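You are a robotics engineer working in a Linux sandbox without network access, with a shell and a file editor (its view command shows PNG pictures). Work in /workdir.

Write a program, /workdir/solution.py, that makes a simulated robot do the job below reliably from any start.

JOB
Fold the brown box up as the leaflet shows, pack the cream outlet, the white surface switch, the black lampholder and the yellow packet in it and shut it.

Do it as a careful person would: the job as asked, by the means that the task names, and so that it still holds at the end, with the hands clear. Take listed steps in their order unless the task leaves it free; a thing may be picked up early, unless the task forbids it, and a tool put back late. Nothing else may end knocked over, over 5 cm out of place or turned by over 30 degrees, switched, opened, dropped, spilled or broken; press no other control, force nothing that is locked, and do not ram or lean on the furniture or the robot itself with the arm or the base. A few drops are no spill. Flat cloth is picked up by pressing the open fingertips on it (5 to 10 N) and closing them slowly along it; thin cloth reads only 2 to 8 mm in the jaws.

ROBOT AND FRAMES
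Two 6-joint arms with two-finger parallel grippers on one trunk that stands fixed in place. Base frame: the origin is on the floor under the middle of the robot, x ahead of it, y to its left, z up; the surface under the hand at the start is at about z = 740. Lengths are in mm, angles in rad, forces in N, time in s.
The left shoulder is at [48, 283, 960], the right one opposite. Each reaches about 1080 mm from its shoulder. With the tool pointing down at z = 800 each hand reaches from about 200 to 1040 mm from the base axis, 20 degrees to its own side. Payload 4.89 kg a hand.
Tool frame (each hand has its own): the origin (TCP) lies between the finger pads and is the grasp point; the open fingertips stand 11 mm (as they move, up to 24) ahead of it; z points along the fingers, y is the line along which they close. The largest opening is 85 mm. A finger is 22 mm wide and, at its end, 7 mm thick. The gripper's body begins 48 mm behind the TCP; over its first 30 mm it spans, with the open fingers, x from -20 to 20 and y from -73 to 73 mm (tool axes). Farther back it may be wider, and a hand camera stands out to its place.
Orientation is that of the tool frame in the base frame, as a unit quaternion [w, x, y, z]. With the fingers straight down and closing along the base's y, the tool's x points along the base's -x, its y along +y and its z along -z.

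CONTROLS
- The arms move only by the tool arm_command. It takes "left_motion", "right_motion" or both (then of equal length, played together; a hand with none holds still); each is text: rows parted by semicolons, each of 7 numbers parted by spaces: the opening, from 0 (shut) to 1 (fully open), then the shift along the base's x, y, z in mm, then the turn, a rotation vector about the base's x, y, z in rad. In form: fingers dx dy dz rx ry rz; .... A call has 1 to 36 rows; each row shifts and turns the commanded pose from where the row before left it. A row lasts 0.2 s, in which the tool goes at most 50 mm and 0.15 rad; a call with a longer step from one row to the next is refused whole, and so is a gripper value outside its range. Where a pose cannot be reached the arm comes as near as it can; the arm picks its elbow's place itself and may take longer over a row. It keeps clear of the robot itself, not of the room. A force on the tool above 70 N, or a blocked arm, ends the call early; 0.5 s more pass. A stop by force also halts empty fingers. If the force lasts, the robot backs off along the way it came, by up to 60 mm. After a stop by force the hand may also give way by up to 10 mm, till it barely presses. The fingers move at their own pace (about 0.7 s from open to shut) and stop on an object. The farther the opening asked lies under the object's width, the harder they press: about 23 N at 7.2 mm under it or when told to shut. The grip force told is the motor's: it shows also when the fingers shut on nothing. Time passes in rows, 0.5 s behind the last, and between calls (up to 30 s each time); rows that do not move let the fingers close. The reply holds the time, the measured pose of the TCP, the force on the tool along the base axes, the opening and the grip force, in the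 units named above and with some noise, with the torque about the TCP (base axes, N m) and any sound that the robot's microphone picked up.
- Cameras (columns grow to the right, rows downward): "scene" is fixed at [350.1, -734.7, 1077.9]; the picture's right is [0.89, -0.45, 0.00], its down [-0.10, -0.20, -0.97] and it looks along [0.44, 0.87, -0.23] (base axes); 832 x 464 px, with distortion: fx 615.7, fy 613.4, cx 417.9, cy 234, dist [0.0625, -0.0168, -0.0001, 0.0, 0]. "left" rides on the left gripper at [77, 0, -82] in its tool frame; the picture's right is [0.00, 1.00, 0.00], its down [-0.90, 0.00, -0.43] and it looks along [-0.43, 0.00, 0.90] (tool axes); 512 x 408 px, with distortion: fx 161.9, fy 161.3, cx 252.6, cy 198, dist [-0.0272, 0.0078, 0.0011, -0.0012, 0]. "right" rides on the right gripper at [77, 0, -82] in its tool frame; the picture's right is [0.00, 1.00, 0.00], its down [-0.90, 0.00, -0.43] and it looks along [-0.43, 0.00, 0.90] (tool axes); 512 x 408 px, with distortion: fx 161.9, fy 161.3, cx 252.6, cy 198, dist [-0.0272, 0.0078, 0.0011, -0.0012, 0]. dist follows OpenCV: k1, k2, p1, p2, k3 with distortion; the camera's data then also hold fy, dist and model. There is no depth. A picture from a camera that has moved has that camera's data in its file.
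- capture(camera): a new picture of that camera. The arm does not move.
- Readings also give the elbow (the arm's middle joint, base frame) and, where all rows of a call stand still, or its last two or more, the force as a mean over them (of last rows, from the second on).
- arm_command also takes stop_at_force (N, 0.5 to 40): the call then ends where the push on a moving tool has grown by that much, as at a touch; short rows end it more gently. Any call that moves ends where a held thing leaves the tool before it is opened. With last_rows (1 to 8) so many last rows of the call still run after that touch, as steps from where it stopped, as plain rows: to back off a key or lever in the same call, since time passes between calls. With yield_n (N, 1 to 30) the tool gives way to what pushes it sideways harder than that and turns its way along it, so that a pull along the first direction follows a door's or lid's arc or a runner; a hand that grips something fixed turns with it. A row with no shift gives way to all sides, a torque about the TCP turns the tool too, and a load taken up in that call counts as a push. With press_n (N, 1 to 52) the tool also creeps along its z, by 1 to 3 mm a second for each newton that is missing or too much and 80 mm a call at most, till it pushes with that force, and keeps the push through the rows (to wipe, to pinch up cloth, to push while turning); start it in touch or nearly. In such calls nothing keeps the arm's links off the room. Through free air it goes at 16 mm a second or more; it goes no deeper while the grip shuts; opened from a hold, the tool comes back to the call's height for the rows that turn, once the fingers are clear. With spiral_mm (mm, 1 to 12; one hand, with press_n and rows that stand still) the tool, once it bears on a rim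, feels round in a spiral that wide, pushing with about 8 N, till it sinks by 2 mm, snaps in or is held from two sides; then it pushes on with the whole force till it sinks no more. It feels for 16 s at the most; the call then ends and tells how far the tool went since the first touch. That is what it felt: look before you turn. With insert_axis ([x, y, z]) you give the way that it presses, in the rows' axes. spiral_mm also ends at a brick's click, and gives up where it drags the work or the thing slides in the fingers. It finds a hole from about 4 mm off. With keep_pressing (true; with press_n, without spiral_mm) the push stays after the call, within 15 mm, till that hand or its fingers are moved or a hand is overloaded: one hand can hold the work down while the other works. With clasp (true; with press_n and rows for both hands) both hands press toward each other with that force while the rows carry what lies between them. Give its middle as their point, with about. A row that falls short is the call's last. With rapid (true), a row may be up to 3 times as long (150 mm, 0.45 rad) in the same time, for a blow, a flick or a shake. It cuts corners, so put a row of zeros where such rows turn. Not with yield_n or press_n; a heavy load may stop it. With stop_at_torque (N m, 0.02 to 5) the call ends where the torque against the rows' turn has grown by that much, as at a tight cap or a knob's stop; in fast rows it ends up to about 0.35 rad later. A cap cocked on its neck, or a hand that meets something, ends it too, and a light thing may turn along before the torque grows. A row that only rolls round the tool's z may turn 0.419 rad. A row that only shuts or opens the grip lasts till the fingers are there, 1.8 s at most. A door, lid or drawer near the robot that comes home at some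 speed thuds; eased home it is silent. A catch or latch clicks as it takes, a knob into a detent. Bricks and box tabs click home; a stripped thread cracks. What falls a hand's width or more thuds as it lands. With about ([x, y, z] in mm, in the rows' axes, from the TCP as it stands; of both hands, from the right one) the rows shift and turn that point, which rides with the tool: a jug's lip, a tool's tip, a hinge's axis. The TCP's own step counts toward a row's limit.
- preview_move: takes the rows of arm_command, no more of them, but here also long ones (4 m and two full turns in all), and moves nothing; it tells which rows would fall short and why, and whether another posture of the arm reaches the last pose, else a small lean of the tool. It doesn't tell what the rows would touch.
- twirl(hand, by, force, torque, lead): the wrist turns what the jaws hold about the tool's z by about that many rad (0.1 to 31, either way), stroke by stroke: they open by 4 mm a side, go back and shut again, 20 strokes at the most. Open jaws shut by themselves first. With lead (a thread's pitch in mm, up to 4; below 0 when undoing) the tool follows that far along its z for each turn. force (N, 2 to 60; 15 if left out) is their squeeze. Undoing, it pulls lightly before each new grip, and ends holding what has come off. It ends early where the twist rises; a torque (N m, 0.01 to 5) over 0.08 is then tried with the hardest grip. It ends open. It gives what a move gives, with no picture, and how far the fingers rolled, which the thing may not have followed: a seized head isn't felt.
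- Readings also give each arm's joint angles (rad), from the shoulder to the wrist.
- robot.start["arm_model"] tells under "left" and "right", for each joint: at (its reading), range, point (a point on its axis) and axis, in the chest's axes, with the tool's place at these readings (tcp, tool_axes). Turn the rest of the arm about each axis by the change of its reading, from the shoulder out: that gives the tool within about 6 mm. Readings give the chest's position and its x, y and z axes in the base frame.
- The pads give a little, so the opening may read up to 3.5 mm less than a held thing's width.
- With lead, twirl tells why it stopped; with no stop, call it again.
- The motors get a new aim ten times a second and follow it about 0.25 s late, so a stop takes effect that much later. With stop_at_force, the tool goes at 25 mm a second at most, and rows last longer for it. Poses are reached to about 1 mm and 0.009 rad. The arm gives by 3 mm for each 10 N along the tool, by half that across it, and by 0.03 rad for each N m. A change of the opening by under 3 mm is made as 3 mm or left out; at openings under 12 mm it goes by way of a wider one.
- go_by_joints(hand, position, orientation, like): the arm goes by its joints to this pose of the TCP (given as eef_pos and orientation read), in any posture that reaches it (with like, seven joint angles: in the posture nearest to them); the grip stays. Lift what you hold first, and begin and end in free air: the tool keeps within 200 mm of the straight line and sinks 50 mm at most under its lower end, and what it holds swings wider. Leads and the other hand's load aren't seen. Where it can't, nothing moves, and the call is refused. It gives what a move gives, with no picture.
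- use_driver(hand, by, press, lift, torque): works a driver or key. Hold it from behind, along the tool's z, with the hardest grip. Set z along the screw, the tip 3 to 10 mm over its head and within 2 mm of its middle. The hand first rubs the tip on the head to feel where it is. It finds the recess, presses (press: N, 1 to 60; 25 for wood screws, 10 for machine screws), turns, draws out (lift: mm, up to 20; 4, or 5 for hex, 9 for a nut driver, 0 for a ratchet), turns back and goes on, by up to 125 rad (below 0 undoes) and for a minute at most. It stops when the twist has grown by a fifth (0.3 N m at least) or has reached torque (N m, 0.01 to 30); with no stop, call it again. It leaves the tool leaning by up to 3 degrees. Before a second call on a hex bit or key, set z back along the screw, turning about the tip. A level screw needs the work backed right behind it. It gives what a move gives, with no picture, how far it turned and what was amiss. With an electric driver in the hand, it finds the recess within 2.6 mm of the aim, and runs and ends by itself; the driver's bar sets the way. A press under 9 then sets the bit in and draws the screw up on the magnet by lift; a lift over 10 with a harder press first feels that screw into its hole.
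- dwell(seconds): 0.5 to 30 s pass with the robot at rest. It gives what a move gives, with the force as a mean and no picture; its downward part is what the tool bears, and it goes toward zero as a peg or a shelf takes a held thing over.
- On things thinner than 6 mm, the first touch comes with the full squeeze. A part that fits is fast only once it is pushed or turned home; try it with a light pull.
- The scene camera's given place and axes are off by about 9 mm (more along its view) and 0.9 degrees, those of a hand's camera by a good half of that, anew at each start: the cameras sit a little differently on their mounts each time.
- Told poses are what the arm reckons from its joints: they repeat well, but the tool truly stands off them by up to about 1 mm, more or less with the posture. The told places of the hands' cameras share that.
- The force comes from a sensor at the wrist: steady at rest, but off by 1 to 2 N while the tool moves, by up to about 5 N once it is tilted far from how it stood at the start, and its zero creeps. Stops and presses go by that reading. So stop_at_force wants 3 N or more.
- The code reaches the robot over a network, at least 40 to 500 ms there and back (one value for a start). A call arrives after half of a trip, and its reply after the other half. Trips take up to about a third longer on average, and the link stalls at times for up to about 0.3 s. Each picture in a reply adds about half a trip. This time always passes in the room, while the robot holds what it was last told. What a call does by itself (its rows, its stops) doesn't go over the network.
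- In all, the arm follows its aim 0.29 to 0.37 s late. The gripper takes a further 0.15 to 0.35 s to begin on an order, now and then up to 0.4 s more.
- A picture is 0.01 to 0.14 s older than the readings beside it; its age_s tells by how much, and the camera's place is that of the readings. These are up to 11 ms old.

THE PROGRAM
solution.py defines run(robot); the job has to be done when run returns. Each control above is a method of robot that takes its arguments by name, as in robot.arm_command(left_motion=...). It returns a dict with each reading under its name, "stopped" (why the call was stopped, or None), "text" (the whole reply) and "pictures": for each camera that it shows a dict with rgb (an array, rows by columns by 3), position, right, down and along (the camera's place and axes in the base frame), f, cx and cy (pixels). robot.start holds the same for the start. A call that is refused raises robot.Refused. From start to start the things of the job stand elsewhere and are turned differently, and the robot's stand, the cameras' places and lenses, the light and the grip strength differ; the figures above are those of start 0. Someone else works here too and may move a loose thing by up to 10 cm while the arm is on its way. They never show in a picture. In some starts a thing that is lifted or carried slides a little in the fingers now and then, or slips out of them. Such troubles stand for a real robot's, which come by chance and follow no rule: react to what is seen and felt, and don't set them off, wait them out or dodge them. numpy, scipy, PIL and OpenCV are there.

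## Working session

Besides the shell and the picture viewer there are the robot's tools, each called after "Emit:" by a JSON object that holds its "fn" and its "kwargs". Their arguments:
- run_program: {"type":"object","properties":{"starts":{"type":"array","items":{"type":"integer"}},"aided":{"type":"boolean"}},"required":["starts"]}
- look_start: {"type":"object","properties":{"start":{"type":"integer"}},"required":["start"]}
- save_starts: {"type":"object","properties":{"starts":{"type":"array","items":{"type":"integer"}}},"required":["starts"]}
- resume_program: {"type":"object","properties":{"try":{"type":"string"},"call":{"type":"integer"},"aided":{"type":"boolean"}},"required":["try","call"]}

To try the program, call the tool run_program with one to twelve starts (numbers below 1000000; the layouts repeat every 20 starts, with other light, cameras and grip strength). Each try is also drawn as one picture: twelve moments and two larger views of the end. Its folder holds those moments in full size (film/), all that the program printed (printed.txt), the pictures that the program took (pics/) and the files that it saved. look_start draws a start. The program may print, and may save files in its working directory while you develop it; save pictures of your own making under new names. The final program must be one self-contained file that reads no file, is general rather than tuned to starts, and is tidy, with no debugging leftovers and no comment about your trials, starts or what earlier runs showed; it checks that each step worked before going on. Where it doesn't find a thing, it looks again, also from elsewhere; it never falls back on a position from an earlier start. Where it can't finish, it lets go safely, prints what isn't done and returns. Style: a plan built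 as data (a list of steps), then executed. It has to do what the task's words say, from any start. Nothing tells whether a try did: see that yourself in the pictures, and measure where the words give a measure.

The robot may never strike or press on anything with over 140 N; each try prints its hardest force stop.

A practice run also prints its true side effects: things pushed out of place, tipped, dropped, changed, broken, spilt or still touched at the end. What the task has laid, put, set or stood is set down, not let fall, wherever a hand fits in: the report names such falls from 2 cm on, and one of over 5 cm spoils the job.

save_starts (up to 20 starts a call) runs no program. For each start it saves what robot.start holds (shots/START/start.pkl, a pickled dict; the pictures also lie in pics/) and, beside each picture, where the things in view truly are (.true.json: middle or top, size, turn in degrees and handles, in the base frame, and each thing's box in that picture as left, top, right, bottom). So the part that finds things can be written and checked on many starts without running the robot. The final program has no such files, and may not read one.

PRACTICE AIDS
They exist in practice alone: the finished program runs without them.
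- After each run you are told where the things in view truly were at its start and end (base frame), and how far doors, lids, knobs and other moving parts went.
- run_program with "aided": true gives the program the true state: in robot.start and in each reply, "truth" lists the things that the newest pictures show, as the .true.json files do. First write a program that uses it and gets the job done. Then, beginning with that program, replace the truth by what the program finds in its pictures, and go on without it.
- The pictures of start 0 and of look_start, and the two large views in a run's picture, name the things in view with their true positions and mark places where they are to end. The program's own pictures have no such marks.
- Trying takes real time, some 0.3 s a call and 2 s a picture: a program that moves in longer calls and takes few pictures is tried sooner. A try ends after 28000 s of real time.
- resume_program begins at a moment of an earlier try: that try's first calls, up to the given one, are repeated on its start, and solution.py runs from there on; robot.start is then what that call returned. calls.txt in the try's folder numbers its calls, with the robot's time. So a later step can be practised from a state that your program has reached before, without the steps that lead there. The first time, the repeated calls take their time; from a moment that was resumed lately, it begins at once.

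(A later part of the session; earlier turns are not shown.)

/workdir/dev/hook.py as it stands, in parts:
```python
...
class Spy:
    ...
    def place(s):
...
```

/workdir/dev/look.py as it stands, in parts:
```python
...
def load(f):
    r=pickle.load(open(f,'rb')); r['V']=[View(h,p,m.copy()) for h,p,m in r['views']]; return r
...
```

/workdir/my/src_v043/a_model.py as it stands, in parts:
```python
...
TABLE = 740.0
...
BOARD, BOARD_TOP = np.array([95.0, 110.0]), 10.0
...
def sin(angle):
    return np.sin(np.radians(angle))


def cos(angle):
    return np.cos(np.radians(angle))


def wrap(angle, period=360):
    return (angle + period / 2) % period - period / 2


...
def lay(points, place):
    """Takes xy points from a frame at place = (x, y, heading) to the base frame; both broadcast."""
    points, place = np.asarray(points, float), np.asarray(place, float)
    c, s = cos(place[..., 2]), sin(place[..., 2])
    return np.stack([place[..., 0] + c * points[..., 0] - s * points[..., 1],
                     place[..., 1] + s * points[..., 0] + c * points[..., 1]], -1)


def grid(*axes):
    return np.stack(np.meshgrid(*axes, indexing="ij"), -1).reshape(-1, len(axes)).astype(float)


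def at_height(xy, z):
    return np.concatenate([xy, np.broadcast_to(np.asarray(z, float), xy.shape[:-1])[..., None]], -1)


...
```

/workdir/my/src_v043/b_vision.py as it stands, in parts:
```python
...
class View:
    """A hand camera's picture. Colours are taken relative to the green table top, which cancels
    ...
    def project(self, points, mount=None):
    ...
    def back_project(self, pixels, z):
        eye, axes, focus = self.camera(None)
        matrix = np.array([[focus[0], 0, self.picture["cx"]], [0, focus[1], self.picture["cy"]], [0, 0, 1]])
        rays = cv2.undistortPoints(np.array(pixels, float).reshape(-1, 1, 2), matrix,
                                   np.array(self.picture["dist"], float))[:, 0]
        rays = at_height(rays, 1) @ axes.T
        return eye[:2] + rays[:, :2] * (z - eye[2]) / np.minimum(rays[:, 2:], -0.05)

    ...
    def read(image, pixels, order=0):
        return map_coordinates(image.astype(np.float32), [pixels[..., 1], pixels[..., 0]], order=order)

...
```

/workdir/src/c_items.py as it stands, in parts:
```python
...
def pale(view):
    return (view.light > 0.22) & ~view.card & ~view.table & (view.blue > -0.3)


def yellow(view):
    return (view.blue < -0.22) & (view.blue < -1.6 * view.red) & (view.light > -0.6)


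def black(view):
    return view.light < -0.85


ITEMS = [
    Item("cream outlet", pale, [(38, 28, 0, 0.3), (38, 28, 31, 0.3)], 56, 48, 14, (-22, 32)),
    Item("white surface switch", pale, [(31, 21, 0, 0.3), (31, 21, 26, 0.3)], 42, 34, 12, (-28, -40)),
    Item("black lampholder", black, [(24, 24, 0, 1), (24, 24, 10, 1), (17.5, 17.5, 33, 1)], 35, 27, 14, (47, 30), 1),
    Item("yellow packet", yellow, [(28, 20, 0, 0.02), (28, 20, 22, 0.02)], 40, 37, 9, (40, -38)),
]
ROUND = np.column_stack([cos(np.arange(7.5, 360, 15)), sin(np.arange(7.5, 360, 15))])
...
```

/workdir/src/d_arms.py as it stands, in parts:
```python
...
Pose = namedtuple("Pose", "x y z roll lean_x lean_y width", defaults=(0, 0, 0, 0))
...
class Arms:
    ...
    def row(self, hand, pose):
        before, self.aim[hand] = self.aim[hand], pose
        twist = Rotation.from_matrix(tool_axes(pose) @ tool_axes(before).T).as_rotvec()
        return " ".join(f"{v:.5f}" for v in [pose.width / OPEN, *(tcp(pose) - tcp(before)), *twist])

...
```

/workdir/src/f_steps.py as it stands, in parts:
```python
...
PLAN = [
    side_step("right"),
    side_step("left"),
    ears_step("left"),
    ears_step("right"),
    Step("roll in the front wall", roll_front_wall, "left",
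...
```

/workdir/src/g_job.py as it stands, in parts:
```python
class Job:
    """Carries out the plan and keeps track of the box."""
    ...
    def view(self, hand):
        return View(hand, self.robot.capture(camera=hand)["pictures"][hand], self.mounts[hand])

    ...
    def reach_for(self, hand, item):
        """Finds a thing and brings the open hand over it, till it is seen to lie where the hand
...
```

Emit:
{"fn": "run_program", "kwargs": {"starts": [23,24,26,28,33,37], "aided": true}}

```text
start 23: the program ran to its end; ended at 20 s after 14 calls; force stops 0; side effects: none; picture: runs/045_start23/film.png
truly, at the start (base frame, mm): brown box middle [683.0, 256.0, 741.0], turned -106.0 degrees; cream outlet middle [698.0, -27.0, 765.0], turned -21.0 degrees; brown box inside top [684.0, 255.0, 743.0], turned -106.0 degrees; white surface switch middle [784.0, -59.0, 763.0], turned -21.0 degrees; black lampholder middle [660.0, -125.0, 766.0], turned -21.0 degrees; yellow packet middle [746.0, -157.0, 761.0], turned -21.0 degrees; brown box left side middle [715.0, 367.0, 741.0], turned to 0.0 degrees (shut 90.0, open 0.0); brown box left front ear middle [612.0, 397.0, 741.0], turned to -0.0 degrees (shut 90.0, open 0.0); brown box front wall middle [581.0, 285.0, 741.0], turned to -0.0 degrees (shut 90.0, open 0.0); white face plate middle [790.0, -495.0, 757.0], turned -90.0 degrees; brown box left back ear middle [817.0, 337.0, 741.0], turned to 0.0 degrees (shut 90.0, open 0.0); brown box back wall middle [785.0, 226.0, 741.0], turned to -0.0 degrees (shut 90.0, open 0.0); brown box wall top middle [554.0, 293.0, 741.0], turned to -0.0 degrees (shut 90.0, open 0.0); brown box inner wall middle [528.0, 301.0, 741.0], turned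 to -0.0 degrees (shut 90.0, open 0.0); brown box right side middle [650.0, 144.0, 741.0], turned to 0.0 degrees (shut 90.0, open 0.0); small black board middle [722.0, -89.0, 745.0], turned -21.0 degrees
truly, at the end (base frame, mm): brown box middle [683.0, 256.0, 741.0], turned -106.0 degrees; cream outlet middle [698.0, -27.0, 765.0], turned -21.0 degrees; brown box inside top [684.0, 255.0, 743.0], turned -106.0 degrees; white surface switch middle [784.0, -59.0, 763.0], turned -21.0 degrees; black lampholder middle [660.0, -125.0, 766.0], turned -21.0 degrees; yellow packet middle [746.0, -157.0, 761.0], turned -21.0 degrees; small black board middle [722.0, -89.0, 745.0], turned -21.0 degrees; card box leaflet middle [1032.0, -142.0, 873.0], turned -88.0 degrees; brown box right back ear middle [751.0, 114.0, 741.0], turned to 0.0 degrees (shut 90.0, open 0.0); brown box right lid wing middle [855.0, 95.0, 741.0], turned to 0.0 degrees (shut 90.0, open 0.0); brown box right side middle [650.0, 144.0, 741.0], turned to 0.0 degrees (shut 90.0, open 0.0); brown box inner wall middle [528.0, 301.0, 741.0], turned to -0.0 degrees (shut 90.0, open 0.0); white face plate middle [790.0, -495.0, 757.0], turned -90.0 degrees; brown box wall top middle [554.0, 293.0, 741.0], turned to -0.0 degrees (shut 90.0, open 0.0); brown box front wall middle [581.0, 285.0, 741.0], turned to -0.0 degrees (shut 90.0, open 0.0); brown box left front ear middle [612.0, 397.0, 741.0], turned to -0.0 degrees (shut 90.0, open 0.0)
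truly, parts that move: brown box left side turns from 90 (shut) to 0 (open) degrees: 0 at the start, 0 to 0 on the way, 0 at the end; brown box left front ear turns from 90 (shut) to 0 (open) degrees: -0 at the start, -0 to -0 on the way, -0 at the end; brown box front wall turns from 90 (shut) to 0 (open) degrees: -0 at the start, -0 to -0 on the way, -0 at the end; brown box left back ear turns from 90 (shut) to 0 (open) degrees: 0 at the start, 0 to 0 on the way, 0 at the end; brown box back wall turns from 90 (shut) to 0 (open) degrees: -0 at the start, -0 to -0 on the way, -0 at the end; brown box wall top turns from 90 (shut) to 0 (open) degrees: -0 at the start, -0 to -0 on the way, -0 at the end; brown box inner wall turns from 90 (shut) to 0 (open) degrees: -0 at the start, -0 to -0 on the way, -0 at the end; brown box right side turns from 90 (shut) to 0 (open) degrees: 0 at the start, 0 to 0 on the way, 0 at the end

start 24: the program ran to its end; ended at 17 s after 14 calls; force stops 0; side effects: none; picture: runs/045_start24/film.png
truly, at the start (base frame, mm): brown box middle [496.0, 105.0, 741.0], turned -93.0 degrees; cream outlet middle [559.0, -236.0, 765.0], turned -136.0 degrees; brown box inside top [497.0, 105.0, 743.0], turned -93.0 degrees; white surface switch middle [493.0, -299.0, 763.0], turned -136.0 degrees; black lampholder middle [486.0, -160.0, 766.0], turned -136.0 degrees; yellow packet middle [420.0, -224.0, 761.0], turned -136.0 degrees; brown box back wall middle [602.0, 99.0, 741.0], turned to -0.0 degrees (shut 90.0, open 0.0); brown box left back ear middle [608.0, 215.0, 741.0], turned to 0.0 degrees (shut 90.0, open 0.0); brown box left side middle [503.0, 221.0, 741.0], turned to 0.0 degrees (shut 90.0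, open 0.0); brown box right back ear middle [594.0, -17.0, 741.0], turned to 0.0 degrees (shut 90.0, open 0.0); brown box right side middle [488.0, -11.0, 741.0], turned to 0.0 degrees (shut 90.0, open 0.0); small black board middle [492.0, -231.0, 745.0], turned -136.0 degrees; brown box lid middle [702.0, 93.0, 741.0], turned to -0.0 degrees (shut 90.0, open 0.0); brown box front wall middle [389.0, 112.0, 741.0], turned to -0.0 degrees (shut 90.0, open 0.0); white face plate middle [590.0, -595.0, 757.0], turned -90.0 degrees; brown box left lid wing middle [712.0, 198.0, 741.0], turned to 0.0 degrees (shut 90.0, open 0.0)
truly, at the end (base frame, mm): brown box middle [496.0, 105.0, 741.0], turned -93.0 degrees; cream outlet middle [559.0, -236.0, 765.0], turned -136.0 degrees; brown box inside top [497.0, 105.0, 743.0], turned -93.0 degrees; white surface switch middle [493.0, -299.0, 763.0], turned -136.0 degrees; black lampholder middle [486.0, -160.0, 766.0], turned -136.0 degrees; yellow packet middle [420.0, -224.0, 761.0], turned -136.0 degrees; small black board middle [492.0, -231.0, 745.0], turned -136.0 degrees; brown box right front ear middle [381.0, -4.0, 741.0], turned to -0.0 degrees (shut 90.0, open 0.0); brown box right side middle [488.0, -11.0, 741.0], turned to 0.0 degrees (shut 90.0, open 0.0); brown box right back ear middle [594.0, -17.0, 741.0], turned to 0.0 degrees (shut 90.0, open 0.0); brown box front wall middle [389.0, 112.0, 741.0], turned to -0.0 degrees (shut 90.0, open 0.0); brown box wall top middle [362.0, 113.0, 741.0], turned to -0.0 degrees (shut 90.0, open 0.0); brown box inner wall middle [334.0, 115.0, 741.0], turned to -0.0 degrees (shut 90.0, open 0.0); brown box right lid wing middle [699.0, -13.0, 741.0], turned to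 0.0 degrees (shut 90.0, open 0.0); brown box left side middle [503.0, 221.0, 741.0], turned to 0.0 degrees (shut 90.0, open 0.0); brown box left front ear middle [395.0, 228.0, 741.0], turned to -0.0 degrees (shut 90.0, open 0.0)
truly, parts that move: brown box back wall turns from 90 (shut) to 0 (open) degrees: -0 at the start, -0 to -0 on the way, -0 at the end; brown box left back ear turns from 90 (shut) to 0 (open) degrees: 0 at the start, 0 to 0 on the way, 0 at the end; brown box left side turns from 90 (shut) to 0 (open) degrees: 0 at the start, 0 to 0 on the way, 0 at the end; brown box right back ear turns from 90 (shut) to 0 (open) degrees: 0 at the start, 0 to 0 on the way, 0 at the end; brown box right side turns from 90 (shut) to 0 (open) degrees: 0 at the start, 0 to 0 on the way, 0 at the end; brown box lid turns from 90 (shut) to 0 (open) degrees: -0 at the start, -0 to -0 on the way, -0 at the end; brown box front wall turns from 90 (shut) to 0 (open) degrees: -0 at the start, -0 to -0 on the way, -0 at the end; brown box left lid wing turns from 90 (shut) to 0 (open) degrees: 0 at the start, 0 to 0 on the way, 0 at the end

start 26: the program ran to its end; ended at 20 s after 14 calls; force stops 0; side effects: none; picture: runs/045_start26/film.png
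truly, at the start (base frame, mm): brown box middle [572.0, 191.0, 741.0], turned -83.0 degrees; cream outlet middle [442.0, -70.0, 765.0], turned 24.0 degrees; brown box inside top [574.0, 191.0, 743.0], turned -83.0 degrees; white surface switch middle [526.0, -33.0, 763.0], turned 24.0 degrees; black lampholder middle [484.0, -166.0, 766.0], turned 24.0 degrees; yellow packet middle [568.0, -129.0, 761.0], turned 24.0 degrees; card box leaflet middle [789.0, -197.0, 873.0], turned -85.0 degrees; brown box left front ear middle [452.0, 293.0, 741.0], turned to -0.0 degrees (shut 90.0, open 0.0); brown box left side middle [559.0, 306.0, 741.0], turned to 0.0 degrees (shut 90.0, open 0.0); brown box front wall middle [467.0, 178.0, 741.0], turned to -0.0 degrees (shut 90.0, open 0.0); brown box wall top middle [439.0, 175.0, 741.0], turned to -0.0 degrees (shut 90.0, open 0.0); brown box inner wall middle [412.0, 172.0, 741.0], turned to -0.0 degrees (shut 90.0, open 0.0); small black board middle [503.0, -98.0, 745.0], turned 24.0 degrees; brown box left back ear middle [664.0, 318.0, 741.0], turned to 0.0 degrees (shut 90.0, open 0.0); brown box back wall middle [678.0, 203.0, 741.0], turned to -0.0 degrees (shut 90.0, open 0.0); brown box right front ear middle [479.0, 63.0, 741.0], turned to -0.0 degrees (shut 90.0, open 0.0)
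truly, at the end (base frame, mm): brown box middle [572.0, 191.0, 741.0], turned -83.0 degrees; cream outlet middle [442.0, -70.0, 765.0], turned 24.0 degrees; brown box inside top [574.0, 191.0, 743.0], turned -83.0 degrees; white surface switch middle [526.0, -33.0, 763.0], turned 24.0 degrees; black lampholder middle [484.0, -166.0, 766.0], turned 24.0 degrees; yellow packet middle [568.0, -129.0, 761.0], turned 24.0 degrees; small black board middle [503.0, -98.0, 745.0], turned 24.0 degrees; brown box right side middle [586.0, 75.0, 741.0], turned to 0.0 degrees (shut 90.0, open 0.0); card box leaflet middle [789.0, -197.0, 873.0], turned -85.0 degrees; brown box right front ear middle [479.0, 63.0, 741.0], turned to -0.0 degrees (shut 90.0, open 0.0); brown box right back ear middle [691.0, 88.0, 741.0], turned to 0.0 degrees (shut 90.0, open 0.0); brown box front wall middle [467.0, 178.0, 741.0], turned to -0.0 degrees (shut 90.0, open 0.0); brown box right lid wing middle [794.0, 110.0, 741.0], turned to 0.0 degrees (shut 90.0, open 0.0); brown box wall top middle [439.0, 175.0, 741.0], turned to -0.0 degrees (shut 90.0, open 0.0); brown box inner wall middle [412.0, 172.0, 741.0], turned to -0.0 degrees (shut 90.0, open 0.0); brown box left side middle [559.0, 306.0, 741.0], turned to 0.0 degrees (shut 90.0, open 0.0)
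truly, parts that move: brown box left front ear turns from 90 (shut) to 0 (open) degrees: -0 at the start, -0 to -0 on the way, -0 at the end; brown box left side turns from 90 (shut) to 0 (open) degrees: 0 at the start, 0 to 0 on the way, 0 at the end; brown box front wall turns from 90 (shut) to 0 (open) degrees: -0 at the start, -0 to -0 on the way, -0 at the end; brown box wall top turns from 90 (shut) to 0 (open) degrees: -0 at the start, -0 to -0 on the way, -0 at the end; brown box inner wall turns from 90 (shut) to 0 (open) degrees: -0 at the start, -0 to -0 on the way, -0 at the end; brown box left back ear turns from 90 (shut) to 0 (open) degrees: 0 at the start, 0 to 0 on the way, 0 at the end; brown box back wall turns from 90 (shut) to 0 (open) degrees: -0 at the start, -0 to -0 on the way, -0 at the end; brown box right front ear turns from 90 (shut) to 0 (open) degrees: -0 at the start, -0 to -0 on the way, -0 at the end

start 28: the program ran to its end; ended at 18 s after 14 calls; force stops 0; side effects: none; picture: runs/045_start28/film.png
truly, at the start (base frame, mm): brown box middle [671.0, 130.0, 741.0], turned -100.0 degrees; cream outlet middle [648.0, -156.0, 765.0], turned -49.0 degrees; brown box inside top [672.0, 130.0, 743.0], turned -100.0 degrees; white surface switch middle [708.0, -225.0, 763.0], turned -49.0 degrees; black lampholder middle [569.0, -225.0, 766.0], turned -49.0 degrees; yellow packet middle [629.0, -295.0, 761.0], turned -49.0 degrees; brown box wall top middle [539.0, 154.0, 741.0], turned to -0.0 degrees (shut 90.0, open 0.0); brown box front wall middle [566.0, 149.0, 741.0], turned to -0.0 degrees (shut 90.0, open 0.0); brown box inner wall middle [512.0, 159.0, 741.0], turned to -0.0 degrees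 (shut 90.0, open 0.0); small black board middle [640.0, -223.0, 745.0], turned -49.0 degrees; brown box right front ear middle [544.0, 35.0, 741.0], turned to -0.0 degrees (shut 90.0, open 0.0); brown box left front ear middle [585.0, 264.0, 741.0], turned to -0.0 degrees (shut 90.0, open 0.0); brown box right side middle [650.0, 16.0, 741.0], turned to 0.0 degrees (shut 90.0, open 0.0); brown box left side middle [691.0, 245.0, 741.0], turned to 0.0 degrees (shut 90.0, open 0.0); brown box back wall middle [775.0, 112.0, 741.0], turned to -0.0 degrees (shut 90.0, open 0.0); brown box right back ear middle [754.0, -3.0, 741.0], turned to 0.0 degrees (shut 90.0, open 0.0)
truly, at the end (base frame, mm): brown box middle [671.0, 130.0, 741.0], turned -100.0 degrees; cream outlet middle [648.0, -156.0, 765.0], turned -49.0 degrees; brown box inside top [672.0, 130.0, 743.0], turned -100.0 degrees; white surface switch middle [708.0, -225.0, 763.0], turned -49.0 degrees; black lampholder middle [569.0, -225.0, 766.0], turned -49.0 degrees; yellow packet middle [629.0, -295.0, 761.0], turned -49.0 degrees; small black board middle [640.0, -223.0, 745.0], turned -49.0 degrees; brown box right side middle [650.0, 16.0, 741.0], turned to 0.0 degrees (shut 90.0, open 0.0); white face plate middle [740.0, -595.0, 757.0], turned -90.0 degrees; brown box right back ear middle [754.0, -3.0, 741.0], turned to 0.0 degrees (shut 90.0, open 0.0); card box leaflet middle [986.0, -255.0, 873.0], turned -102.0 degrees; brown box right front ear middle [544.0, 35.0, 741.0], turned to -0.0 degrees (shut 90.0, open 0.0); brown box left front ear middle [585.0, 264.0, 741.0], turned to -0.0 degrees (shut 90.0, open 0.0); brown box right lid wing middle [859.0, -11.0, 741.0], turned to 0.0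 degrees (shut 90.0, open 0.0); black module frame middle [860.0, -595.0, 761.0], turned -90.0 degrees; brown box inner wall middle [512.0, 159.0, 741.0], turned to -0.0 degrees (shut 90.0, open 0.0)
truly, parts that move: brown box wall top turns from 90 (shut) to 0 (open) degrees: -0 at the start, -0 to -0 on the way, -0 at the end; brown box front wall turns from 90 (shut) to 0 (open) degrees: -0 at the start, -0 to -0 on the way, -0 at the end; brown box inner wall turns from 90 (shut) to 0 (open) degrees: -0 at the start, -0 to -0 on the way, -0 at the end; brown box right front ear turns from 90 (shut) to 0 (open) degrees: -0 at the start, -0 to -0 on the way, -0 at the end; brown box left front ear turns from 90 (shut) to 0 (open) degrees: -0 at the start, -0 to -0 on the way, -0 at the end; brown box right side turns from 90 (shut) to 0 (open) degrees: 0 at the start, 0 to 0 on the way, 0 at the end; brown box left side turns from 90 (shut) to 0 (open) degrees: 0 at the start, 0 to 0 on the way, 0 at the end; brown box back wall turns from 90 (shut) to 0 (open) degrees: -0 at the start, -0 to -0 on the way, -0 at the end

start 33: the program ran to its end; ended at 18 s after 14 calls; force stops 0; side effects: none; picture: runs/045_start33/film.png
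truly, at the start (base frame, mm): brown box middle [641.0, 284.0, 741.0], turned -97.0 degrees; cream outlet middle [687.0, -113.0, 765.0], turned 178.0 degrees; brown box inside top [643.0, 284.0, 743.0], turned -97.0 degrees; white surface switch middle [595.0, -110.0, 763.0], turned 178.0 degrees; black lampholder middle [691.0, -8.0, 766.0], turned 178.0 degrees; yellow packet middle [599.0, -6.0, 761.0], turned 178.0 degrees; brown box front wall middle [536.0, 298.0, 741.0], turned to -0.0 degrees (shut 90.0, open 0.0); brown box wall top middle [508.0, 302.0, 741.0], turned to -0.0 degrees (shut 90.0, open 0.0); brown box inner wall middle [481.0, 305.0, 741.0], turned to -0.0 degrees (shut 90.0, open 0.0); brown box left front ear middle [550.0, 413.0, 741.0], turned to -0.0 degrees (shut 90.0, open 0.0); brown box right front ear middle [520.0, 183.0, 741.0], turned to -0.0 degrees (shut 90.0, open 0.0); brown box left side middle [656.0, 400.0, 741.0], turned to 0.0 degrees (shut 90.0, open 0.0); brown box right side middle [626.0, 169.0, 741.0], turned to 0.0 degrees (shut 90.0, open 0.0); small black board middle [644.0, -62.0, 745.0], turned 178.0 degrees; brown box back wall middle [747.0, 271.0, 741.0], turned to -0.0 degrees (shut 90.0, open 0.0); brown box left back ear middle [761.0, 386.0, 741.0], turned to 0.0 degrees (shut 90.0, open 0.0)
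truly, at the end (base frame, mm): brown box middle [641.0, 284.0, 741.0], turned -97.0 degrees; cream outlet middle [687.0, -113.0, 765.0], turned 178.0 degrees; brown box inside top [643.0, 284.0, 743.0], turned -97.0 degrees; white surface switch middle [595.0, -110.0, 763.0], turned 178.0 degrees; black lampholder middle [691.0, -8.0, 766.0], turned 178.0 degrees; yellow packet middle [599.0, -6.0, 761.0], turned 178.0 degrees; small black board middle [644.0, -62.0, 745.0], turned 178.0 degrees; brown box right side middle [626.0, 169.0, 741.0], turned to 0.0 degrees (shut 90.0, open 0.0); brown box right front ear middle [520.0, 183.0, 741.0], turned to -0.0 degrees (shut 90.0, open 0.0); brown box right back ear middle [731.0, 156.0, 741.0], turned to 0.0 degrees (shut 90.0, open 0.0); brown box right lid wing middle [836.0, 152.0, 741.0], turned to 0.0 degrees (shut 90.0, open 0.0); brown box front wall middle [536.0, 298.0, 741.0], turned to -0.0 degrees (shut 90.0, open 0.0); brown box back wall middle [747.0, 271.0, 741.0], turned to -0.0 degrees (shut 90.0, open 0.0); brown box wall top middle [508.0, 302.0, 741.0], turned to -0.0 degrees (shut 90.0, open 0.0); brown box inner wall middle [481.0, 305.0, 741.0], turned to -0.0 degrees (shut 90.0, open 0.0); brown box left front ear middle [550.0, 413.0, 741.0], turned to -0.0 degrees (shut 90.0, open 0.0)
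truly, parts that move: brown box front wall turns from 90 (shut) to 0 (open) degrees: -0 at the start, -0 to -0 on the way, -0 at the end; brown box wall top turns from 90 (shut) to 0 (open) degrees: -0 at the start, -0 to -0 on the way, -0 at the end; brown box inner wall turns from 90 (shut) to 0 (open) degrees: -0 at the start, -0 to -0 on the way, -0 at the end; brown box left front ear turns from 90 (shut) to 0 (open) degrees: -0 at the start, -0 to -0 on the way, -0 at the end; brown box right front ear turns from 90 (shut) to 0 (open) degrees: -0 at the start, -0 to -0 on the way, -0 at the end; brown box left side turns from 90 (shut) to 0 (open) degrees: 0 at the start, 0 to 0 on the way, 0 at the end; brown box right side turns from 90 (shut) to 0 (open) degrees: 0 at the start, 0 to 0 on the way, 0 at the end; brown box back wall turns from 90 (shut) to 0 (open) degrees: -0 at the start, -0 to -0 on the way, -0 at the end

start 37: the program ran to its end; ended at 18 s after 14 calls; force stops 0; side effects: none; picture: runs/045_start37/film.png
truly, at the start (base frame, mm): brown box middle [594.0, 176.0, 741.0], turned -77.0 degrees; cream outlet middle [575.0, -60.0, 765.0], turned -51.0 degrees; brown box inside top [595.0, 176.0, 743.0], turned -77.0 degrees; white surface switch middle [634.0, -131.0, 763.0], turned -51.0 degrees; black lampholder middle [494.0, -126.0, 766.0], turned -51.0 degrees; yellow packet middle [553.0, -197.0, 761.0], turned -51.0 degrees; brown box back wall middle [697.0, 199.0, 741.0], turned to -0.0 degrees (shut 90.0, open 0.0); brown box lid middle [796.0, 222.0, 741.0], turned to -0.0 degrees (shut 90.0, open 0.0); white face plate middle [690.0, -495.0, 757.0], turned -90.0 degrees; brown box left back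 ear middle [671.0, 312.0, 741.0], turned to 0.0 degrees (shut 90.0, open 0.0); brown box right back ear middle [723.0, 86.0, 741.0], turned to 0.0 degrees (shut 90.0, open 0.0); brown box left lid wing middle [775.0, 326.0, 741.0], turned to 0.0 degrees (shut 90.0, open 0.0); brown box right lid wing middle [822.0, 119.0, 741.0], turned to 0.0 degrees (shut 90.0, open 0.0); black module frame middle [810.0, -495.0, 761.0], turned -90.0 degrees; brown box left side middle [568.0, 289.0, 741.0], turned to 0.0 degrees (shut 90.0, open 0.0); brown box right side middle [619.0, 63.0, 741.0], turned to 0.0 degrees (shut 90.0, open 0.0)
truly, at the end (base frame, mm): brown box middle [594.0, 176.0, 741.0], turned -77.0 degrees; cream outlet middle [575.0, -60.0, 765.0], turned -51.0 degrees; brown box inside top [595.0, 176.0, 743.0], turned -77.0 degrees; white surface switch middle [634.0, -131.0, 763.0], turned -51.0 degrees; black lampholder middle [494.0, -126.0, 766.0], turned -51.0 degrees; yellow packet middle [553.0, -197.0, 761.0], turned -51.0 degrees; small black board middle [565.0, -126.0, 745.0], turned -51.0 degrees; brown box right front ear middle [515.0, 39.0, 741.0], turned to -0.0 degrees (shut 90.0, open 0.0); brown box right side middle [619.0, 63.0, 741.0], turned to 0.0 degrees (shut 90.0, open 0.0); card box leaflet middle [883.0, -168.0, 873.0], turned -98.0 degrees; white face plate middle [690.0, -495.0, 757.0], turned -90.0 degrees; brown box right back ear middle [723.0, 86.0, 741.0], turned to 0.0 degrees (shut 90.0, open 0.0); brown box left side middle [568.0, 289.0, 741.0], turned to 0.0 degrees (shut 90.0, open 0.0); brown box left front ear middle [463.0, 265.0, 741.0], turned to -0.0 degrees (shut 90.0, open 0.0); brown box wall top middle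 [463.0, 146.0, 741.0], turned to -0.0 degrees (shut 90.0, open 0.0); brown box front wall middle [490.0, 152.0, 741.0], turned to -0.0 degrees (shut 90.0, open 0.0)
truly, parts that move: brown box back wall turns from 90 (shut) to 0 (open) degrees: -0 at the start, -0 to -0 on the way, -0 at the end; brown box lid turns from 90 (shut) to 0 (open) degrees: -0 at the start, -0 to -0 on the way, -0 at the end; brown box left back ear turns from 90 (shut) to 0 (open) degrees: 0 at the start, 0 to 0 on the way, 0 at the end; brown box right back ear turns from 90 (shut) to 0 (open) degrees: 0 at the start, 0 to 0 on the way, 0 at the end; brown box left lid wing turns from 90 (shut) to 0 (open) degrees: 0 at the start, 0 to 0 on the way, 0 at the end; brown box right lid wing turns from 90 (shut) to 0 (open) degrees: 0 at the start, 0 to 0 on the way, 0 at the end; brown box left side turns from 90 (shut) to 0 (open) degrees: 0 at the start, 0 to 0 on the way, 0 at the end; brown box right side turns from 90 (shut) to 0 (open) degrees: 0 at the start, 0 to 0 on the way, 0 at the end
```

```bash
cd /workdir; ls runs/045_start23
cat > dev/t8.py <<'EOF'
import sys,time,pickle,json,glob
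exec(''.join(open(f).read() for f in sorted(glob.glob('src/*.py'))))
np.set_printoptions(precision=1,suppress=True,linewidth=200)
rows=[]
for d in sorted(glob.glob('runs/045*')):
    out,T=pickle.load(open(d+'/items.pkl','rb')); row=[]
    for n,p in out[1:]:
        row.append(p['rgb'][140:262,195:310])
    rows.append(np.hstack(row))
im=np.vstack([np.hstack(rows[i:i+2]) for i in (0,2,4)])
cv2.imwrite('my/items.png',cv2.resize(im,None,fx=2,fy=2,interpolation=cv2.INTER_CUBIC)[...,::-1])
print({k:(v['size'],v['centre'][2]) for k,v in T.items() if k in [i.name for i in ITEMS]})
EOF
python dev/t8.py
```

```text
calls.txt
film
film.png
items.pkl
pics
printed.txt
solution.py
{'cream outlet': ([56.0, 76.0, 31.0], 765.0), 'white surface switch': ([42.0, 62.0, 27.0], 763.0), 'black lampholder': ([48.0, 48.0, 33.0], 766.0), 'yellow packet': ([40.0, 56.0, 22.0], 761.0)}
```

View /workdir/my/items.png

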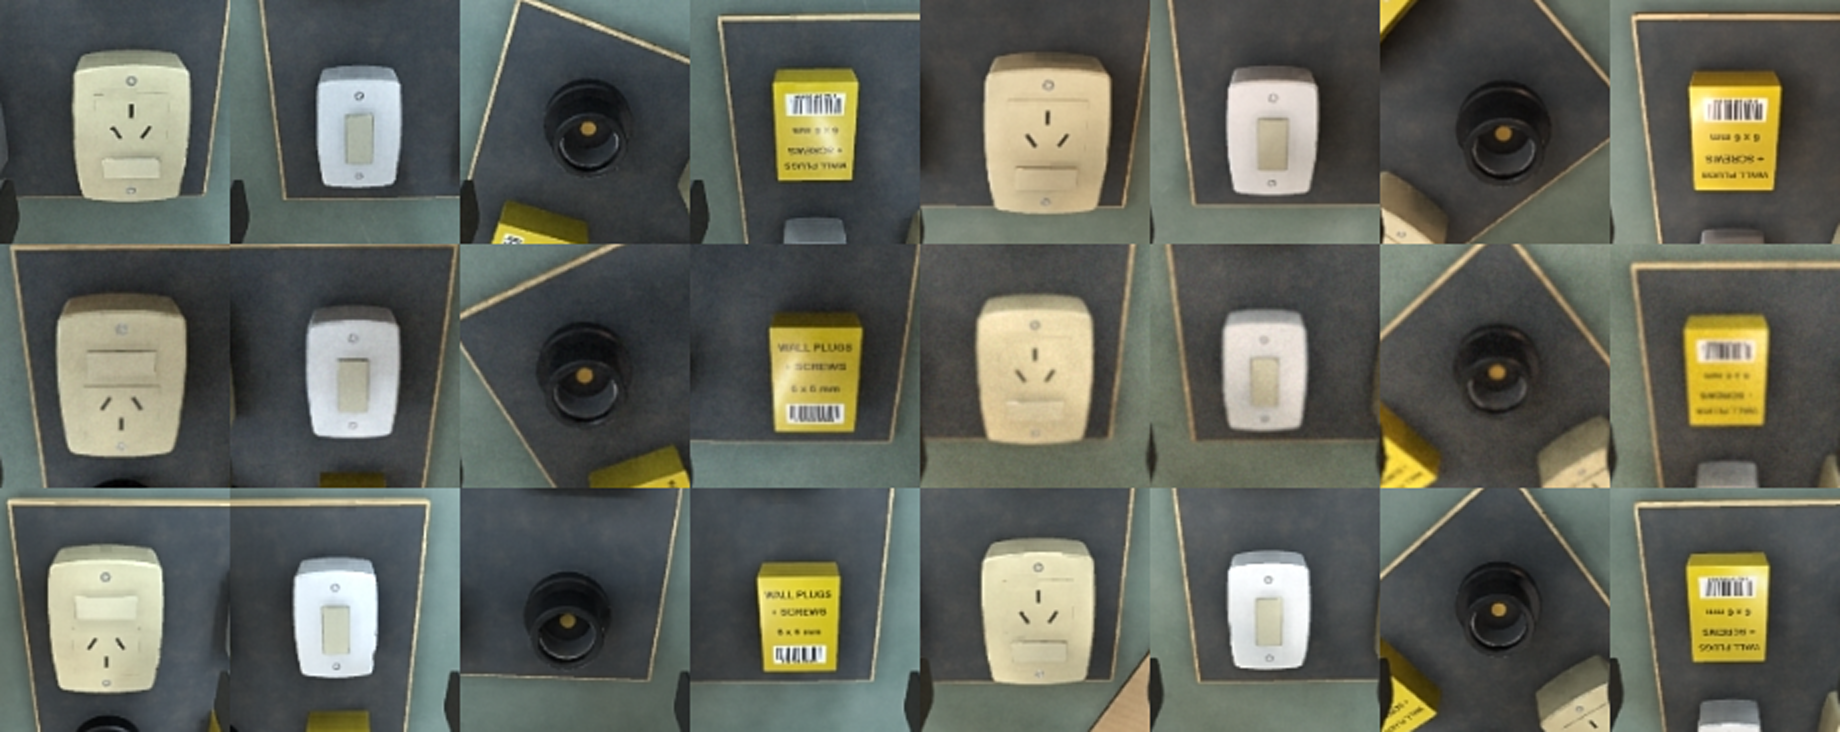

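```bash
cd /workdir && cat > dev/t8.py <<'EOF'
import sys,time,pickle,json,glob
exec(''.join(open(f).read() for f in sorted(glob.glob('src/*.py'))))
np.set_printoptions(precision=2,suppress=True,linewidth=200)
rows=[]
for d in sorted(glob.glob('runs/045*')):
    out,T=pickle.load(open(d+'/items.pkl','rb')); row=[]; o=d[-2:]
    for n,p in out[1:]:
        v=View('right',p,np.zeros(7)); it=[i for i in ITEMS if i.name==n][0]; t=T[n]
        pts=at_height(lay(grid(np.arange(-12,13,2),np.arange(-10,11,2)),(*t['centre'][:2],t['yaw']+90)),750+t['size'][2]*(0.4 if it.period==1 else 1)); px=v.project(pts)
        ring=v.project(at_height(np.array(t['centre'][:2])+ROUND*40,750))
        o+=f" | {np.array([np.median(v.read(a,px)) for a in (v.red,v.blue,v.light)])}"
        if it.period==1: o+=f" ring{np.percentile(v.read(v.light,ring),[10,50,90])}"
        m=np.zeros_like(p['rgb']); m[pale(v)]=(255,255,255); m[yellow(v)]=(255,255,0); m[black(v)]=(255,0,0)
        if it.period==1: m=np.uint8(np.clip((v.light+2)*150,0,255))[...,None].repeat(3,2)
        row.append(m[140:262,195:310])
    rows.append(np.hstack(row)); print(o)
im=np.vstack([np.hstack(rows[i:i+2]) for i in (0,2,4)])
cv2.imwrite('my/items.png',cv2.resize(im,None,fx=1.6,fy=1.6,interpolation=cv2.INTER_CUBIC)[...,::-1])
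EOF
python dev/t8.py; ls runs/035_start0/pics | head -30 | tr '\n' ' '
```

```text
23 | [ 0.18 -0.13  0.29] | [ 0.13 -0.01  0.28] | [ 0.13  0.04 -1.47] ring[-1.11 -0.79 -0.65] | [ 0.24 -0.58  0.29]
24 | [ 0.17 -0.12  0.33] | [ 0.13 -0.03  0.26] | [ 0.14  0.09 -1.48] ring[-1.01 -0.71 -0.59] | [ 0.23 -0.8   0.29]
26 | [ 0.18 -0.12  0.42] | [ 0.15 -0.05  0.43] | [ 0.13  0.07 -1.42] ring[-1.38 -0.82 -0.62] | [ 0.24 -0.53  0.46]
28 | [ 0.16 -0.11  0.37] | [0.11 0.03 0.34] | [ 0.14  0.02 -1.42] ring[-0.98 -0.8  -0.68] | [ 0.24 -1.16  0.17]
33 | [ 0.17 -0.13  0.25] | [ 0.12 -0.01  0.22] | [ 0.1   0.06 -1.73] ring[-1.12 -0.8  -0.6 ] | [ 0.25 -1.23  0.23]
37 | [ 0.17 -0.12  0.34] | [0.11 0.03 0.31] | [ 0.13  0.05 -1.39] ring[-0.96 -0.79 -0.68] | [ 0.23 -1.1   0.17]
257_scene.json 257_scene.png 258_right.json 258_right.png 269_right.json 269_right.png 280_right.json 280_right.png 291_right.json 291_right.png 301_right.json 301_right.png 309_scene.json 309_scene.png 311_scene.json 311_scene.png 313_scene.json 313_scene.png 315_scene.json 315_scene.png 317_scene.json 317_scene.png 321_scene.json 321_scene.png 323_scene.json 323_scene.png 325_scene.json 325_scene.png 327_scene.json 327_scene.png 
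```

View /workdir/my/items.png

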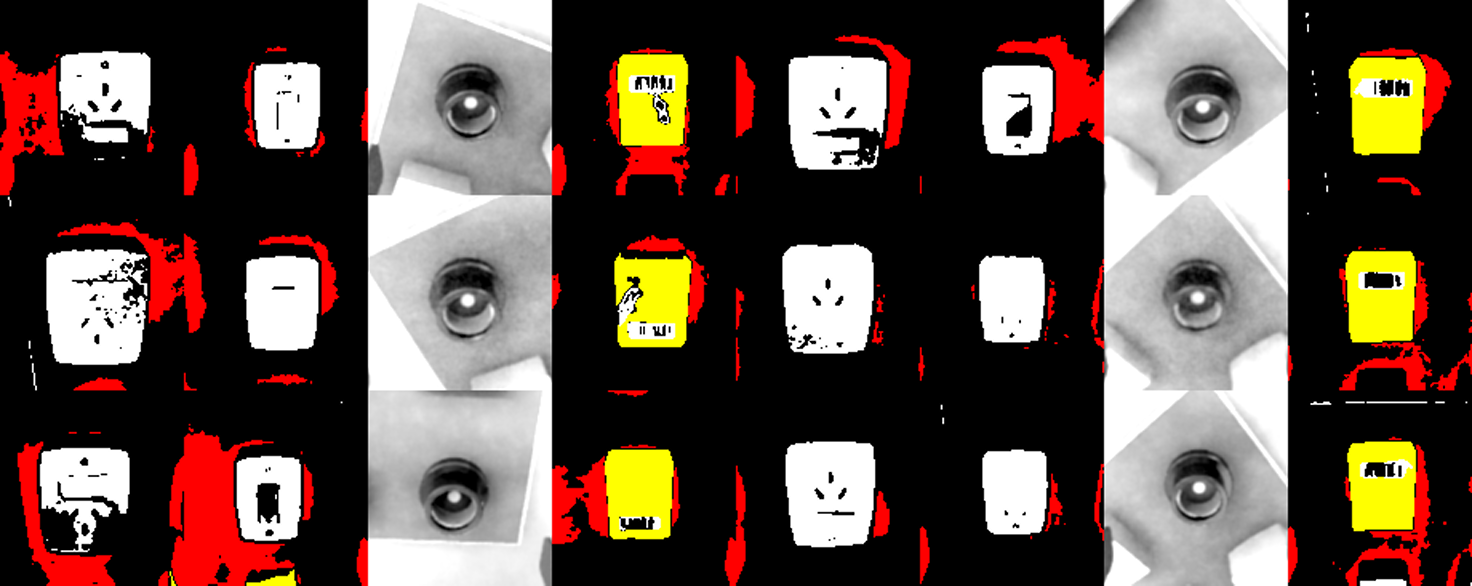

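View /workdir/runs/035_start0/pics/301_right.png

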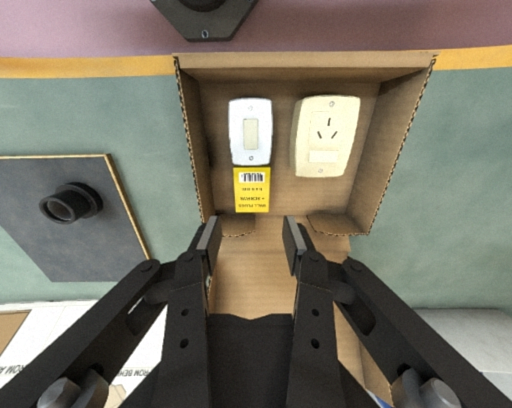

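```bash
cd /workdir && cat > src/c_items.py <<'EOF'


# ------------------------------------------------------------------------------ the things to pack

# rings: half length, half width, height and roundness of its cross-sections, the top one last.
# width: what the jaws read on it. squeeze: what they are told. grasp: the fingertips' height above
# its foot. slot: its place in the box. period: the turn after which it looks the same.
Item = namedtuple("Item", "name masks rings width squeeze grasp slot period", defaults=(180,))


def pale(view):
    tint = (view.red > 0.06) & (view.blue > -0.25)
    return [tint & (view.light - 4 * np.maximum(view.red - 0.19, 0) > level) for level in (-0.15, 0.05, 0.2)]


def yellow(view):
    return [(view.blue + view.red < level) & (view.light > -0.7) for level in (-0.1, -0.3)]


def black(view):
    return [view.dark & (view.light < level) for level in (-0.6, -0.8, -0.95, -1.1, -1.25, -1.4)]


ITEMS = [
    Item("cream outlet", pale, [(38, 28, 0, 0.4), (37, 27, 27, 0.4)], 56, 48, 14, (-24, 32)),
    Item("white surface switch", pale, [(31, 21, 0, 0.4), (30, 20, 23, 0.4)], 42, 34, 12, (-28, -40)),
    Item("black lampholder", black, [(24, 24, 0, 1), (24, 24, 10, 1), (17.5, 17.5, 33, 1)], 35, 27, 14, (46, 30), 1),
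    Item("yellow packet", yellow, [(28, 20, 0, 0.05), (28, 20, 22, 0.05)], 40, 37, 9, (40, -38)),
]
ROUND = np.column_stack([cos(np.arange(7.5, 360, 15)), sin(np.arange(7.5, 360, 15))])


def fit_item(view, item, outline, floor):
    """Lays the thing's shape into an outline in the picture, from which its shaded sides may be
    missing. Returns the misfit in mm and the place."""
    shape = np.array([at_height(np.sign(ROUND) * abs(ROUND) ** roundness * (a, b), TABLE + floor + z)
                      for a, b, z, roundness in item.rings])
    extent = (outline @ ROUND.T).max(0) + 0.3
    middle = view.back_project(outline.mean(0), shape[-1, 0, 2])[0]
    scale = np.linalg.norm(view.eye - (*middle, shape[-1, 0, 2])) / view.picture["f"]

    def misfit(x):
        rings = (view.project(at_height(lay(shape[..., :2], x), shape[..., 2])) @ ROUND.T).max(1)
        return (np.clip(extent, rings[1:].max(0), rings.max(0)) - extent) * scale

    best = min((least_squares(misfit, [*middle, heading], max_nfev=12) for heading in range(5, item.period + 5, 60)),
               key=lambda result: result.cost)
    return np.sqrt(np.mean(best.fun ** 2)), best.x


def spot_item(view, item, near, within):
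    """The pose, in the base frame, to grasp the thing in, or None if the view does not show it."""
    best, grasp = 2.2, None
    for mask in item.masks(view):
        mask = cv2.morphologyEx(cv2.medianBlur(np.uint8(mask), 3), cv2.MORPH_OPEN, np.ones((3, 3)))
        for contour in cv2.findContours(mask, cv2.RETR_EXTERNAL, cv2.CHAIN_APPROX_NONE)[0]:
            outline = cv2.convexHull(contour)
            flat = view.back_project(outline, TABLE + 30)
            if (not 1200 < cv2.contourArea(np.float32(flat)) < 9000 or np.linalg.norm(flat.mean(0) - near) > within + 30
                    or cv2.contourArea(contour) < 0.7 * cv2.contourArea(outline)):
                continue
            around = view.project(at_height(flat.mean(0) + ROUND * (item.rings[0][0] + 16), TABLE + BOARD_TOP))
            floor = BOARD_TOP if view.read(view.dark, around).mean() > 0.35 else 0
            misfit, (x, y, heading) = fit_item(view, item, outline[:, 0].astype(float), floor)
            if misfit < best and np.hypot(x - near[0], y - near[1]) < within:
                best, grasp = misfit, Pose(x, y, floor + item.grasp, wrap(heading, item.period), width=item.width + 16)
    return grasp
EOF
cat > dev/t8.py <<'EOF'
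import sys,time,pickle,json,glob
exec(''.join(open(f).read() for f in sorted(glob.glob('src/*.py'))))
np.set_printoptions(precision=1,suppress=True,linewidth=200)
_f=fit_item; L=[]
def fit_item(*a):
    r=_f(*a); L.append(r); return r
for d in sorted(glob.glob('runs/045*')):
    out,T=pickle.load(open(d+'/items.pkl','rb')); M=np.zeros(7); I={i.name:i for i in ITEMS}
    def one(p,it,M,near,w):
        L.clear(); r=spot_item(View('right',p,M),it,near,w); t=T[it.name]
        return r,(None if r is None else np.array([r.x-t['centre'][0],r.y-t['centre'][1],wrap(r.roll-t['yaw']-90,it.period),r.z-it.grasp])),sorted(round(x[0],1) for x in L)
    # calibrate the mount on the packet's and switch's outlines
    data=[]
    for n,p in out[1:]:
        it=I[n]
        if it.period==1: continue
        v=View('right',p,M); m=it.masks(v)[1 if it.masks is pale else 0]; m=cv2.morphologyEx(cv2.medianBlur(np.uint8(m),3),cv2.MORPH_OPEN,np.ones((3,3))); t=T[n]; px=v.project(np.array([*t['centre'][:2],775.]))
        c=max(cv2.findContours(m,0,1)[0],key=lambda c:cv2.pointPolygonTest(c,tuple(px),True)); data.append((v,it,t,(cv2.convexHull(c)[:,0]@ROUND.T).max(0)+0.3))
    def res(m):
        o=[]
        for v,it,t,e in data:
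            sh=np.array([at_height(np.sign(ROUND)*abs(ROUND)**r*(a,b),750+z) for a,b,z,r in it.rings]); R=(v.project(at_height(lay(sh[...,:2],(*t['centre'][:2],t['yaw']+90)),sh[...,2]),np.r_[m,0,0,0,0])@ROUND.T).max(1)
            o.append(np.clip(e,R[1:].max(0),R.max(0))-e)
        return np.concatenate(o)
    M[:3]=least_squares(res,[0,0,0.]).x; print(d[-2:],M[:3],res(M[:3]).reshape(3,-1).mean(1))
    C=np.mean([T[i.name]['centre'][:2] for i in ITEMS],0); t0=time.time()
    print('   far ',*[f'{e} {l[:3]} |' for r,e,l in (one(out[0][1],it,M,C,260) for it in ITEMS)])
    print('   near',*[f'{e} {l[:3]} |' for r,e,l in (one(p,I[n],M,T[n]['centre'][:2],130) for n,p in out[1:])],f'{(time.time()-t0)/8:.1f}s')
j=json.load(open('runs/035_start0/pics/301_right.json')); print(j.keys())
EOF
python dev/t8.py
```

```text
23 [-5.6 -0.9  4.6] [-0.2  0.1  0.2]
   far  [ 0.8 -0.5  1.7 10. ] [np.float64(0.4), np.float64(0.6), np.float64(0.9)] | [-1.  -0.7  2.3 10. ] [np.float64(0.2), np.float64(0.5), np.float64(0.6)] | None [np.float64(8.4)] | [ 1.8  1.3  2.  10. ] [np.float64(0.4), np.float64(0.5)] |
   near [-0.1  1.1  0.  10. ] [np.float64(0.3), np.float64(0.4), np.float64(2.8)] | [-0.3 -0.5  0.7 10. ] [np.float64(0.2), np.float64(0.2), np.float64(0.3)] | [-1.7  2.9  0.2 10. ] [np.float64(0.9), np.float64(3.3), np.float64(12.1)] | [ 0.4 -0.8  0.5 10. ] [np.float64(0.1), np.float64(0.5)] | 0.1s
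24 [-3.5 -3.5 14.7] [-0.2 -0.   0.3]
   far  [ 0.2 -0.  -1.1 10. ] [np.float64(0.2), np.float64(0.3), np.float64(0.9)] | [ 1.3  1.   0.3 10. ] [np.float64(0.2), np.float64(0.4), np.float64(0.5)] | None [] | [ 4.  -0.  -0.3 10. ] [np.float64(0.6), np.float64(1.3)] |
   near [ 0.6 -0.4 -0.6 10. ] [np.float64(0.4), np.float64(0.5), np.float64(0.7)] | [-0.2 -0.5  0.2 10. ] [np.float64(0.2), np.float64(0.3), np.float64(0.4)] | [-2.8  0.3  0.5 10. ] [np.float64(0.6), np.float64(3.1), np.float64(3.7)] | [-0.6  1.   0.8 10. ] [np.float64(0.3), np.float64(0.7)] | 0.1s
26 [-2.7 -2.2 16. ] [-0.2 -0.2  0.4]
   far  [ 0.8 -0.7  0.6 10. ] [np.float64(1.2), np.float64(1.6), np.float64(2.0)] | [-0.7 -1.  -0.  10. ] [np.float64(0.4), np.float64(0.4), np.float64(0.9)] | None [np.float64(3.6)] | [-0.8  1.6 -2.1 10. ] [np.float64(0.4), np.float64(0.7)] |
   near [-0.3 -0.9 -0.2 10. ] [np.float64(0.4), np.float64(0.5), np.float64(0.6)] | [-0.1  0.3  0.4 10. ] [np.float64(0.3), np.float64(0.4), np.float64(0.6)] | [-3.6  3.7 -0.2 10. ] [np.float64(2.1), np.float64(2.8)] | [ 0.1  1.6  0.3 10. ] [np.float64(0.4)] | 0.1s
28 [ 0.3 -1.3  3.2] [ 0.   0.1 -0.1]
   far  [ 0.7 -1.8  0.5 10. ] [np.float64(0.4), np.float64(0.5), np.float64(0.5)] | [-0.6 -0.8  0.4 10. ] [np.float64(0.1), np.float64(0.4), np.float64(0.4)] | None [np.float64(7.8)] | [ 1.7  5.2 -0.2 10. ] [np.float64(1.9), np.float64(4.1)] |
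   near [-0.   0.2 -0.2 10. ] [np.float64(0.3), np.float64(0.4), np.float64(0.6)] | [ 0.  -0.4 -0.6 10. ] [np.float64(0.2), np.float64(0.3), np.float64(0.4)] | None [np.float64(2.7), np.float64(3.0), np.float64(15.0)] | [-0.   0.3 -0.2 10. ] [np.float64(0.2), np.float64(0.5)] | 0.1s
33 [ 4.8 -3.1  0.1] [-0.1  0.1  0. ]
   far  [ 2.2 -1.3 -0.1 10. ] [np.float64(0.4), np.float64(0.4), np.float64(0.8)] | [ 3.4 -0.6 -0.6 10. ] [np.float64(0.3), np.float64(0.6), np.float64(0.9)] | [-0.2 -3.5 -0.4 10. ] [np.float64(1.3), np.float64(21.3)] | [ 2.4 -2.   1.7 10. ] [np.float64(0.9), np.float64(3.7)] |
   near [ 0.3  0.3 -0.3 10. ] [np.float64(0.3), np.float64(0.4), np.float64(3.0)] | [ 0.1 -0.4 -0.2 10. ] [np.float64(0.2), np.float64(0.3), np.float64(0.3)] | [-2.6  1.3 -0.1 10. ] [np.float64(0.9), np.float64(2.5), np.float64(3.3)] | [-0.5  0.1 -0.3 10. ] [np.float64(0.2), np.float64(0.4)] | 0.1s
37 [-0.5  1.9 -0. ] [-0.2 -0.1  0.3]
   far  [ 1.8 -2.1  0.4 10. ] [np.float64(0.3), np.float64(0.4), np.float64(0.4)] | [-0.3  0.1  2.3 10. ] [np.float64(0.3), np.float64(0.3), np.float64(0.4)] | None [] | None [np.float64(226.2)] |
   near [ 0.7  0.9  0.4 10. ] [np.float64(0.2), np.float64(0.4), np.float64(0.5)] | [ 0.2  0.3  0.1 10. ] [np.float64(0.1), np.float64(0.2), np.float64(0.3)] | [-2.3  0.6 -0.4 10. ] [np.float64(1.2), np.float64(67.6)] | [-0.9 -1.1  0.6 10. ] [np.float64(0.3), np.float64(0.4)] | 0.1s
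dict_keys(['position', 'right', 'down', 'along', 'f', 'cx', 'cy', 'fy', 'dist', 'model', 'age_s'])
```

```bash
cd /workdir && cat > dev/t9.py <<'EOF'
import sys,time,pickle,json,glob
exec(''.join(open(f).read() for f in sorted(glob.glob('src/*.py'))))
rows=[]
for d in sorted(glob.glob('runs/045*')):
    out,T=pickle.load(open(d+'/items.pkl','rb')); row=[]
    for n,p in (out[0],out[3]):
        v=View('right',p,np.zeros(7)); px=v.project(np.array(T['black lampholder']['centre'])).astype(int)
        crop=lambda a:a[px[1]-40:px[1]+40,px[0]-40:px[0]+40]
        cnt=sum(np.uint8(m) for m in black(v))
        row+=[crop(np.uint8(np.clip(p['rgb']*2.0,0,255))),crop(cv2.applyColorMap(np.uint8(cnt*42),cv2.COLORMAP_JET)[...,::-1])]
    rows.append(np.hstack(row))
im=np.vstack([np.hstack(rows[i:i+2]) for i in (0,2,4)])
im=cv2.resize(im,None,fx=2.2,fy=2.2,interpolation=cv2.INTER_NEAREST)
out,T=pickle.load(open('runs/045_start37/items.pkl','rb')); p=out[0][1]; v=View('right',p,np.zeros(7)); m=sum(np.uint8(k) for k in yellow(v))*120
ex=np.hstack([p['rgb'][60:330],np.uint8(m[60:330])[...,None].repeat(3,2)]); ex=np.pad(ex,((0,0),(0,im.shape[1]-ex.shape[1]),(0,0)))
cv2.imwrite('my/items.png',np.vstack([im,ex])[...,::-1])
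EOF
python dev/t9.py
```

```text
(no output)
```

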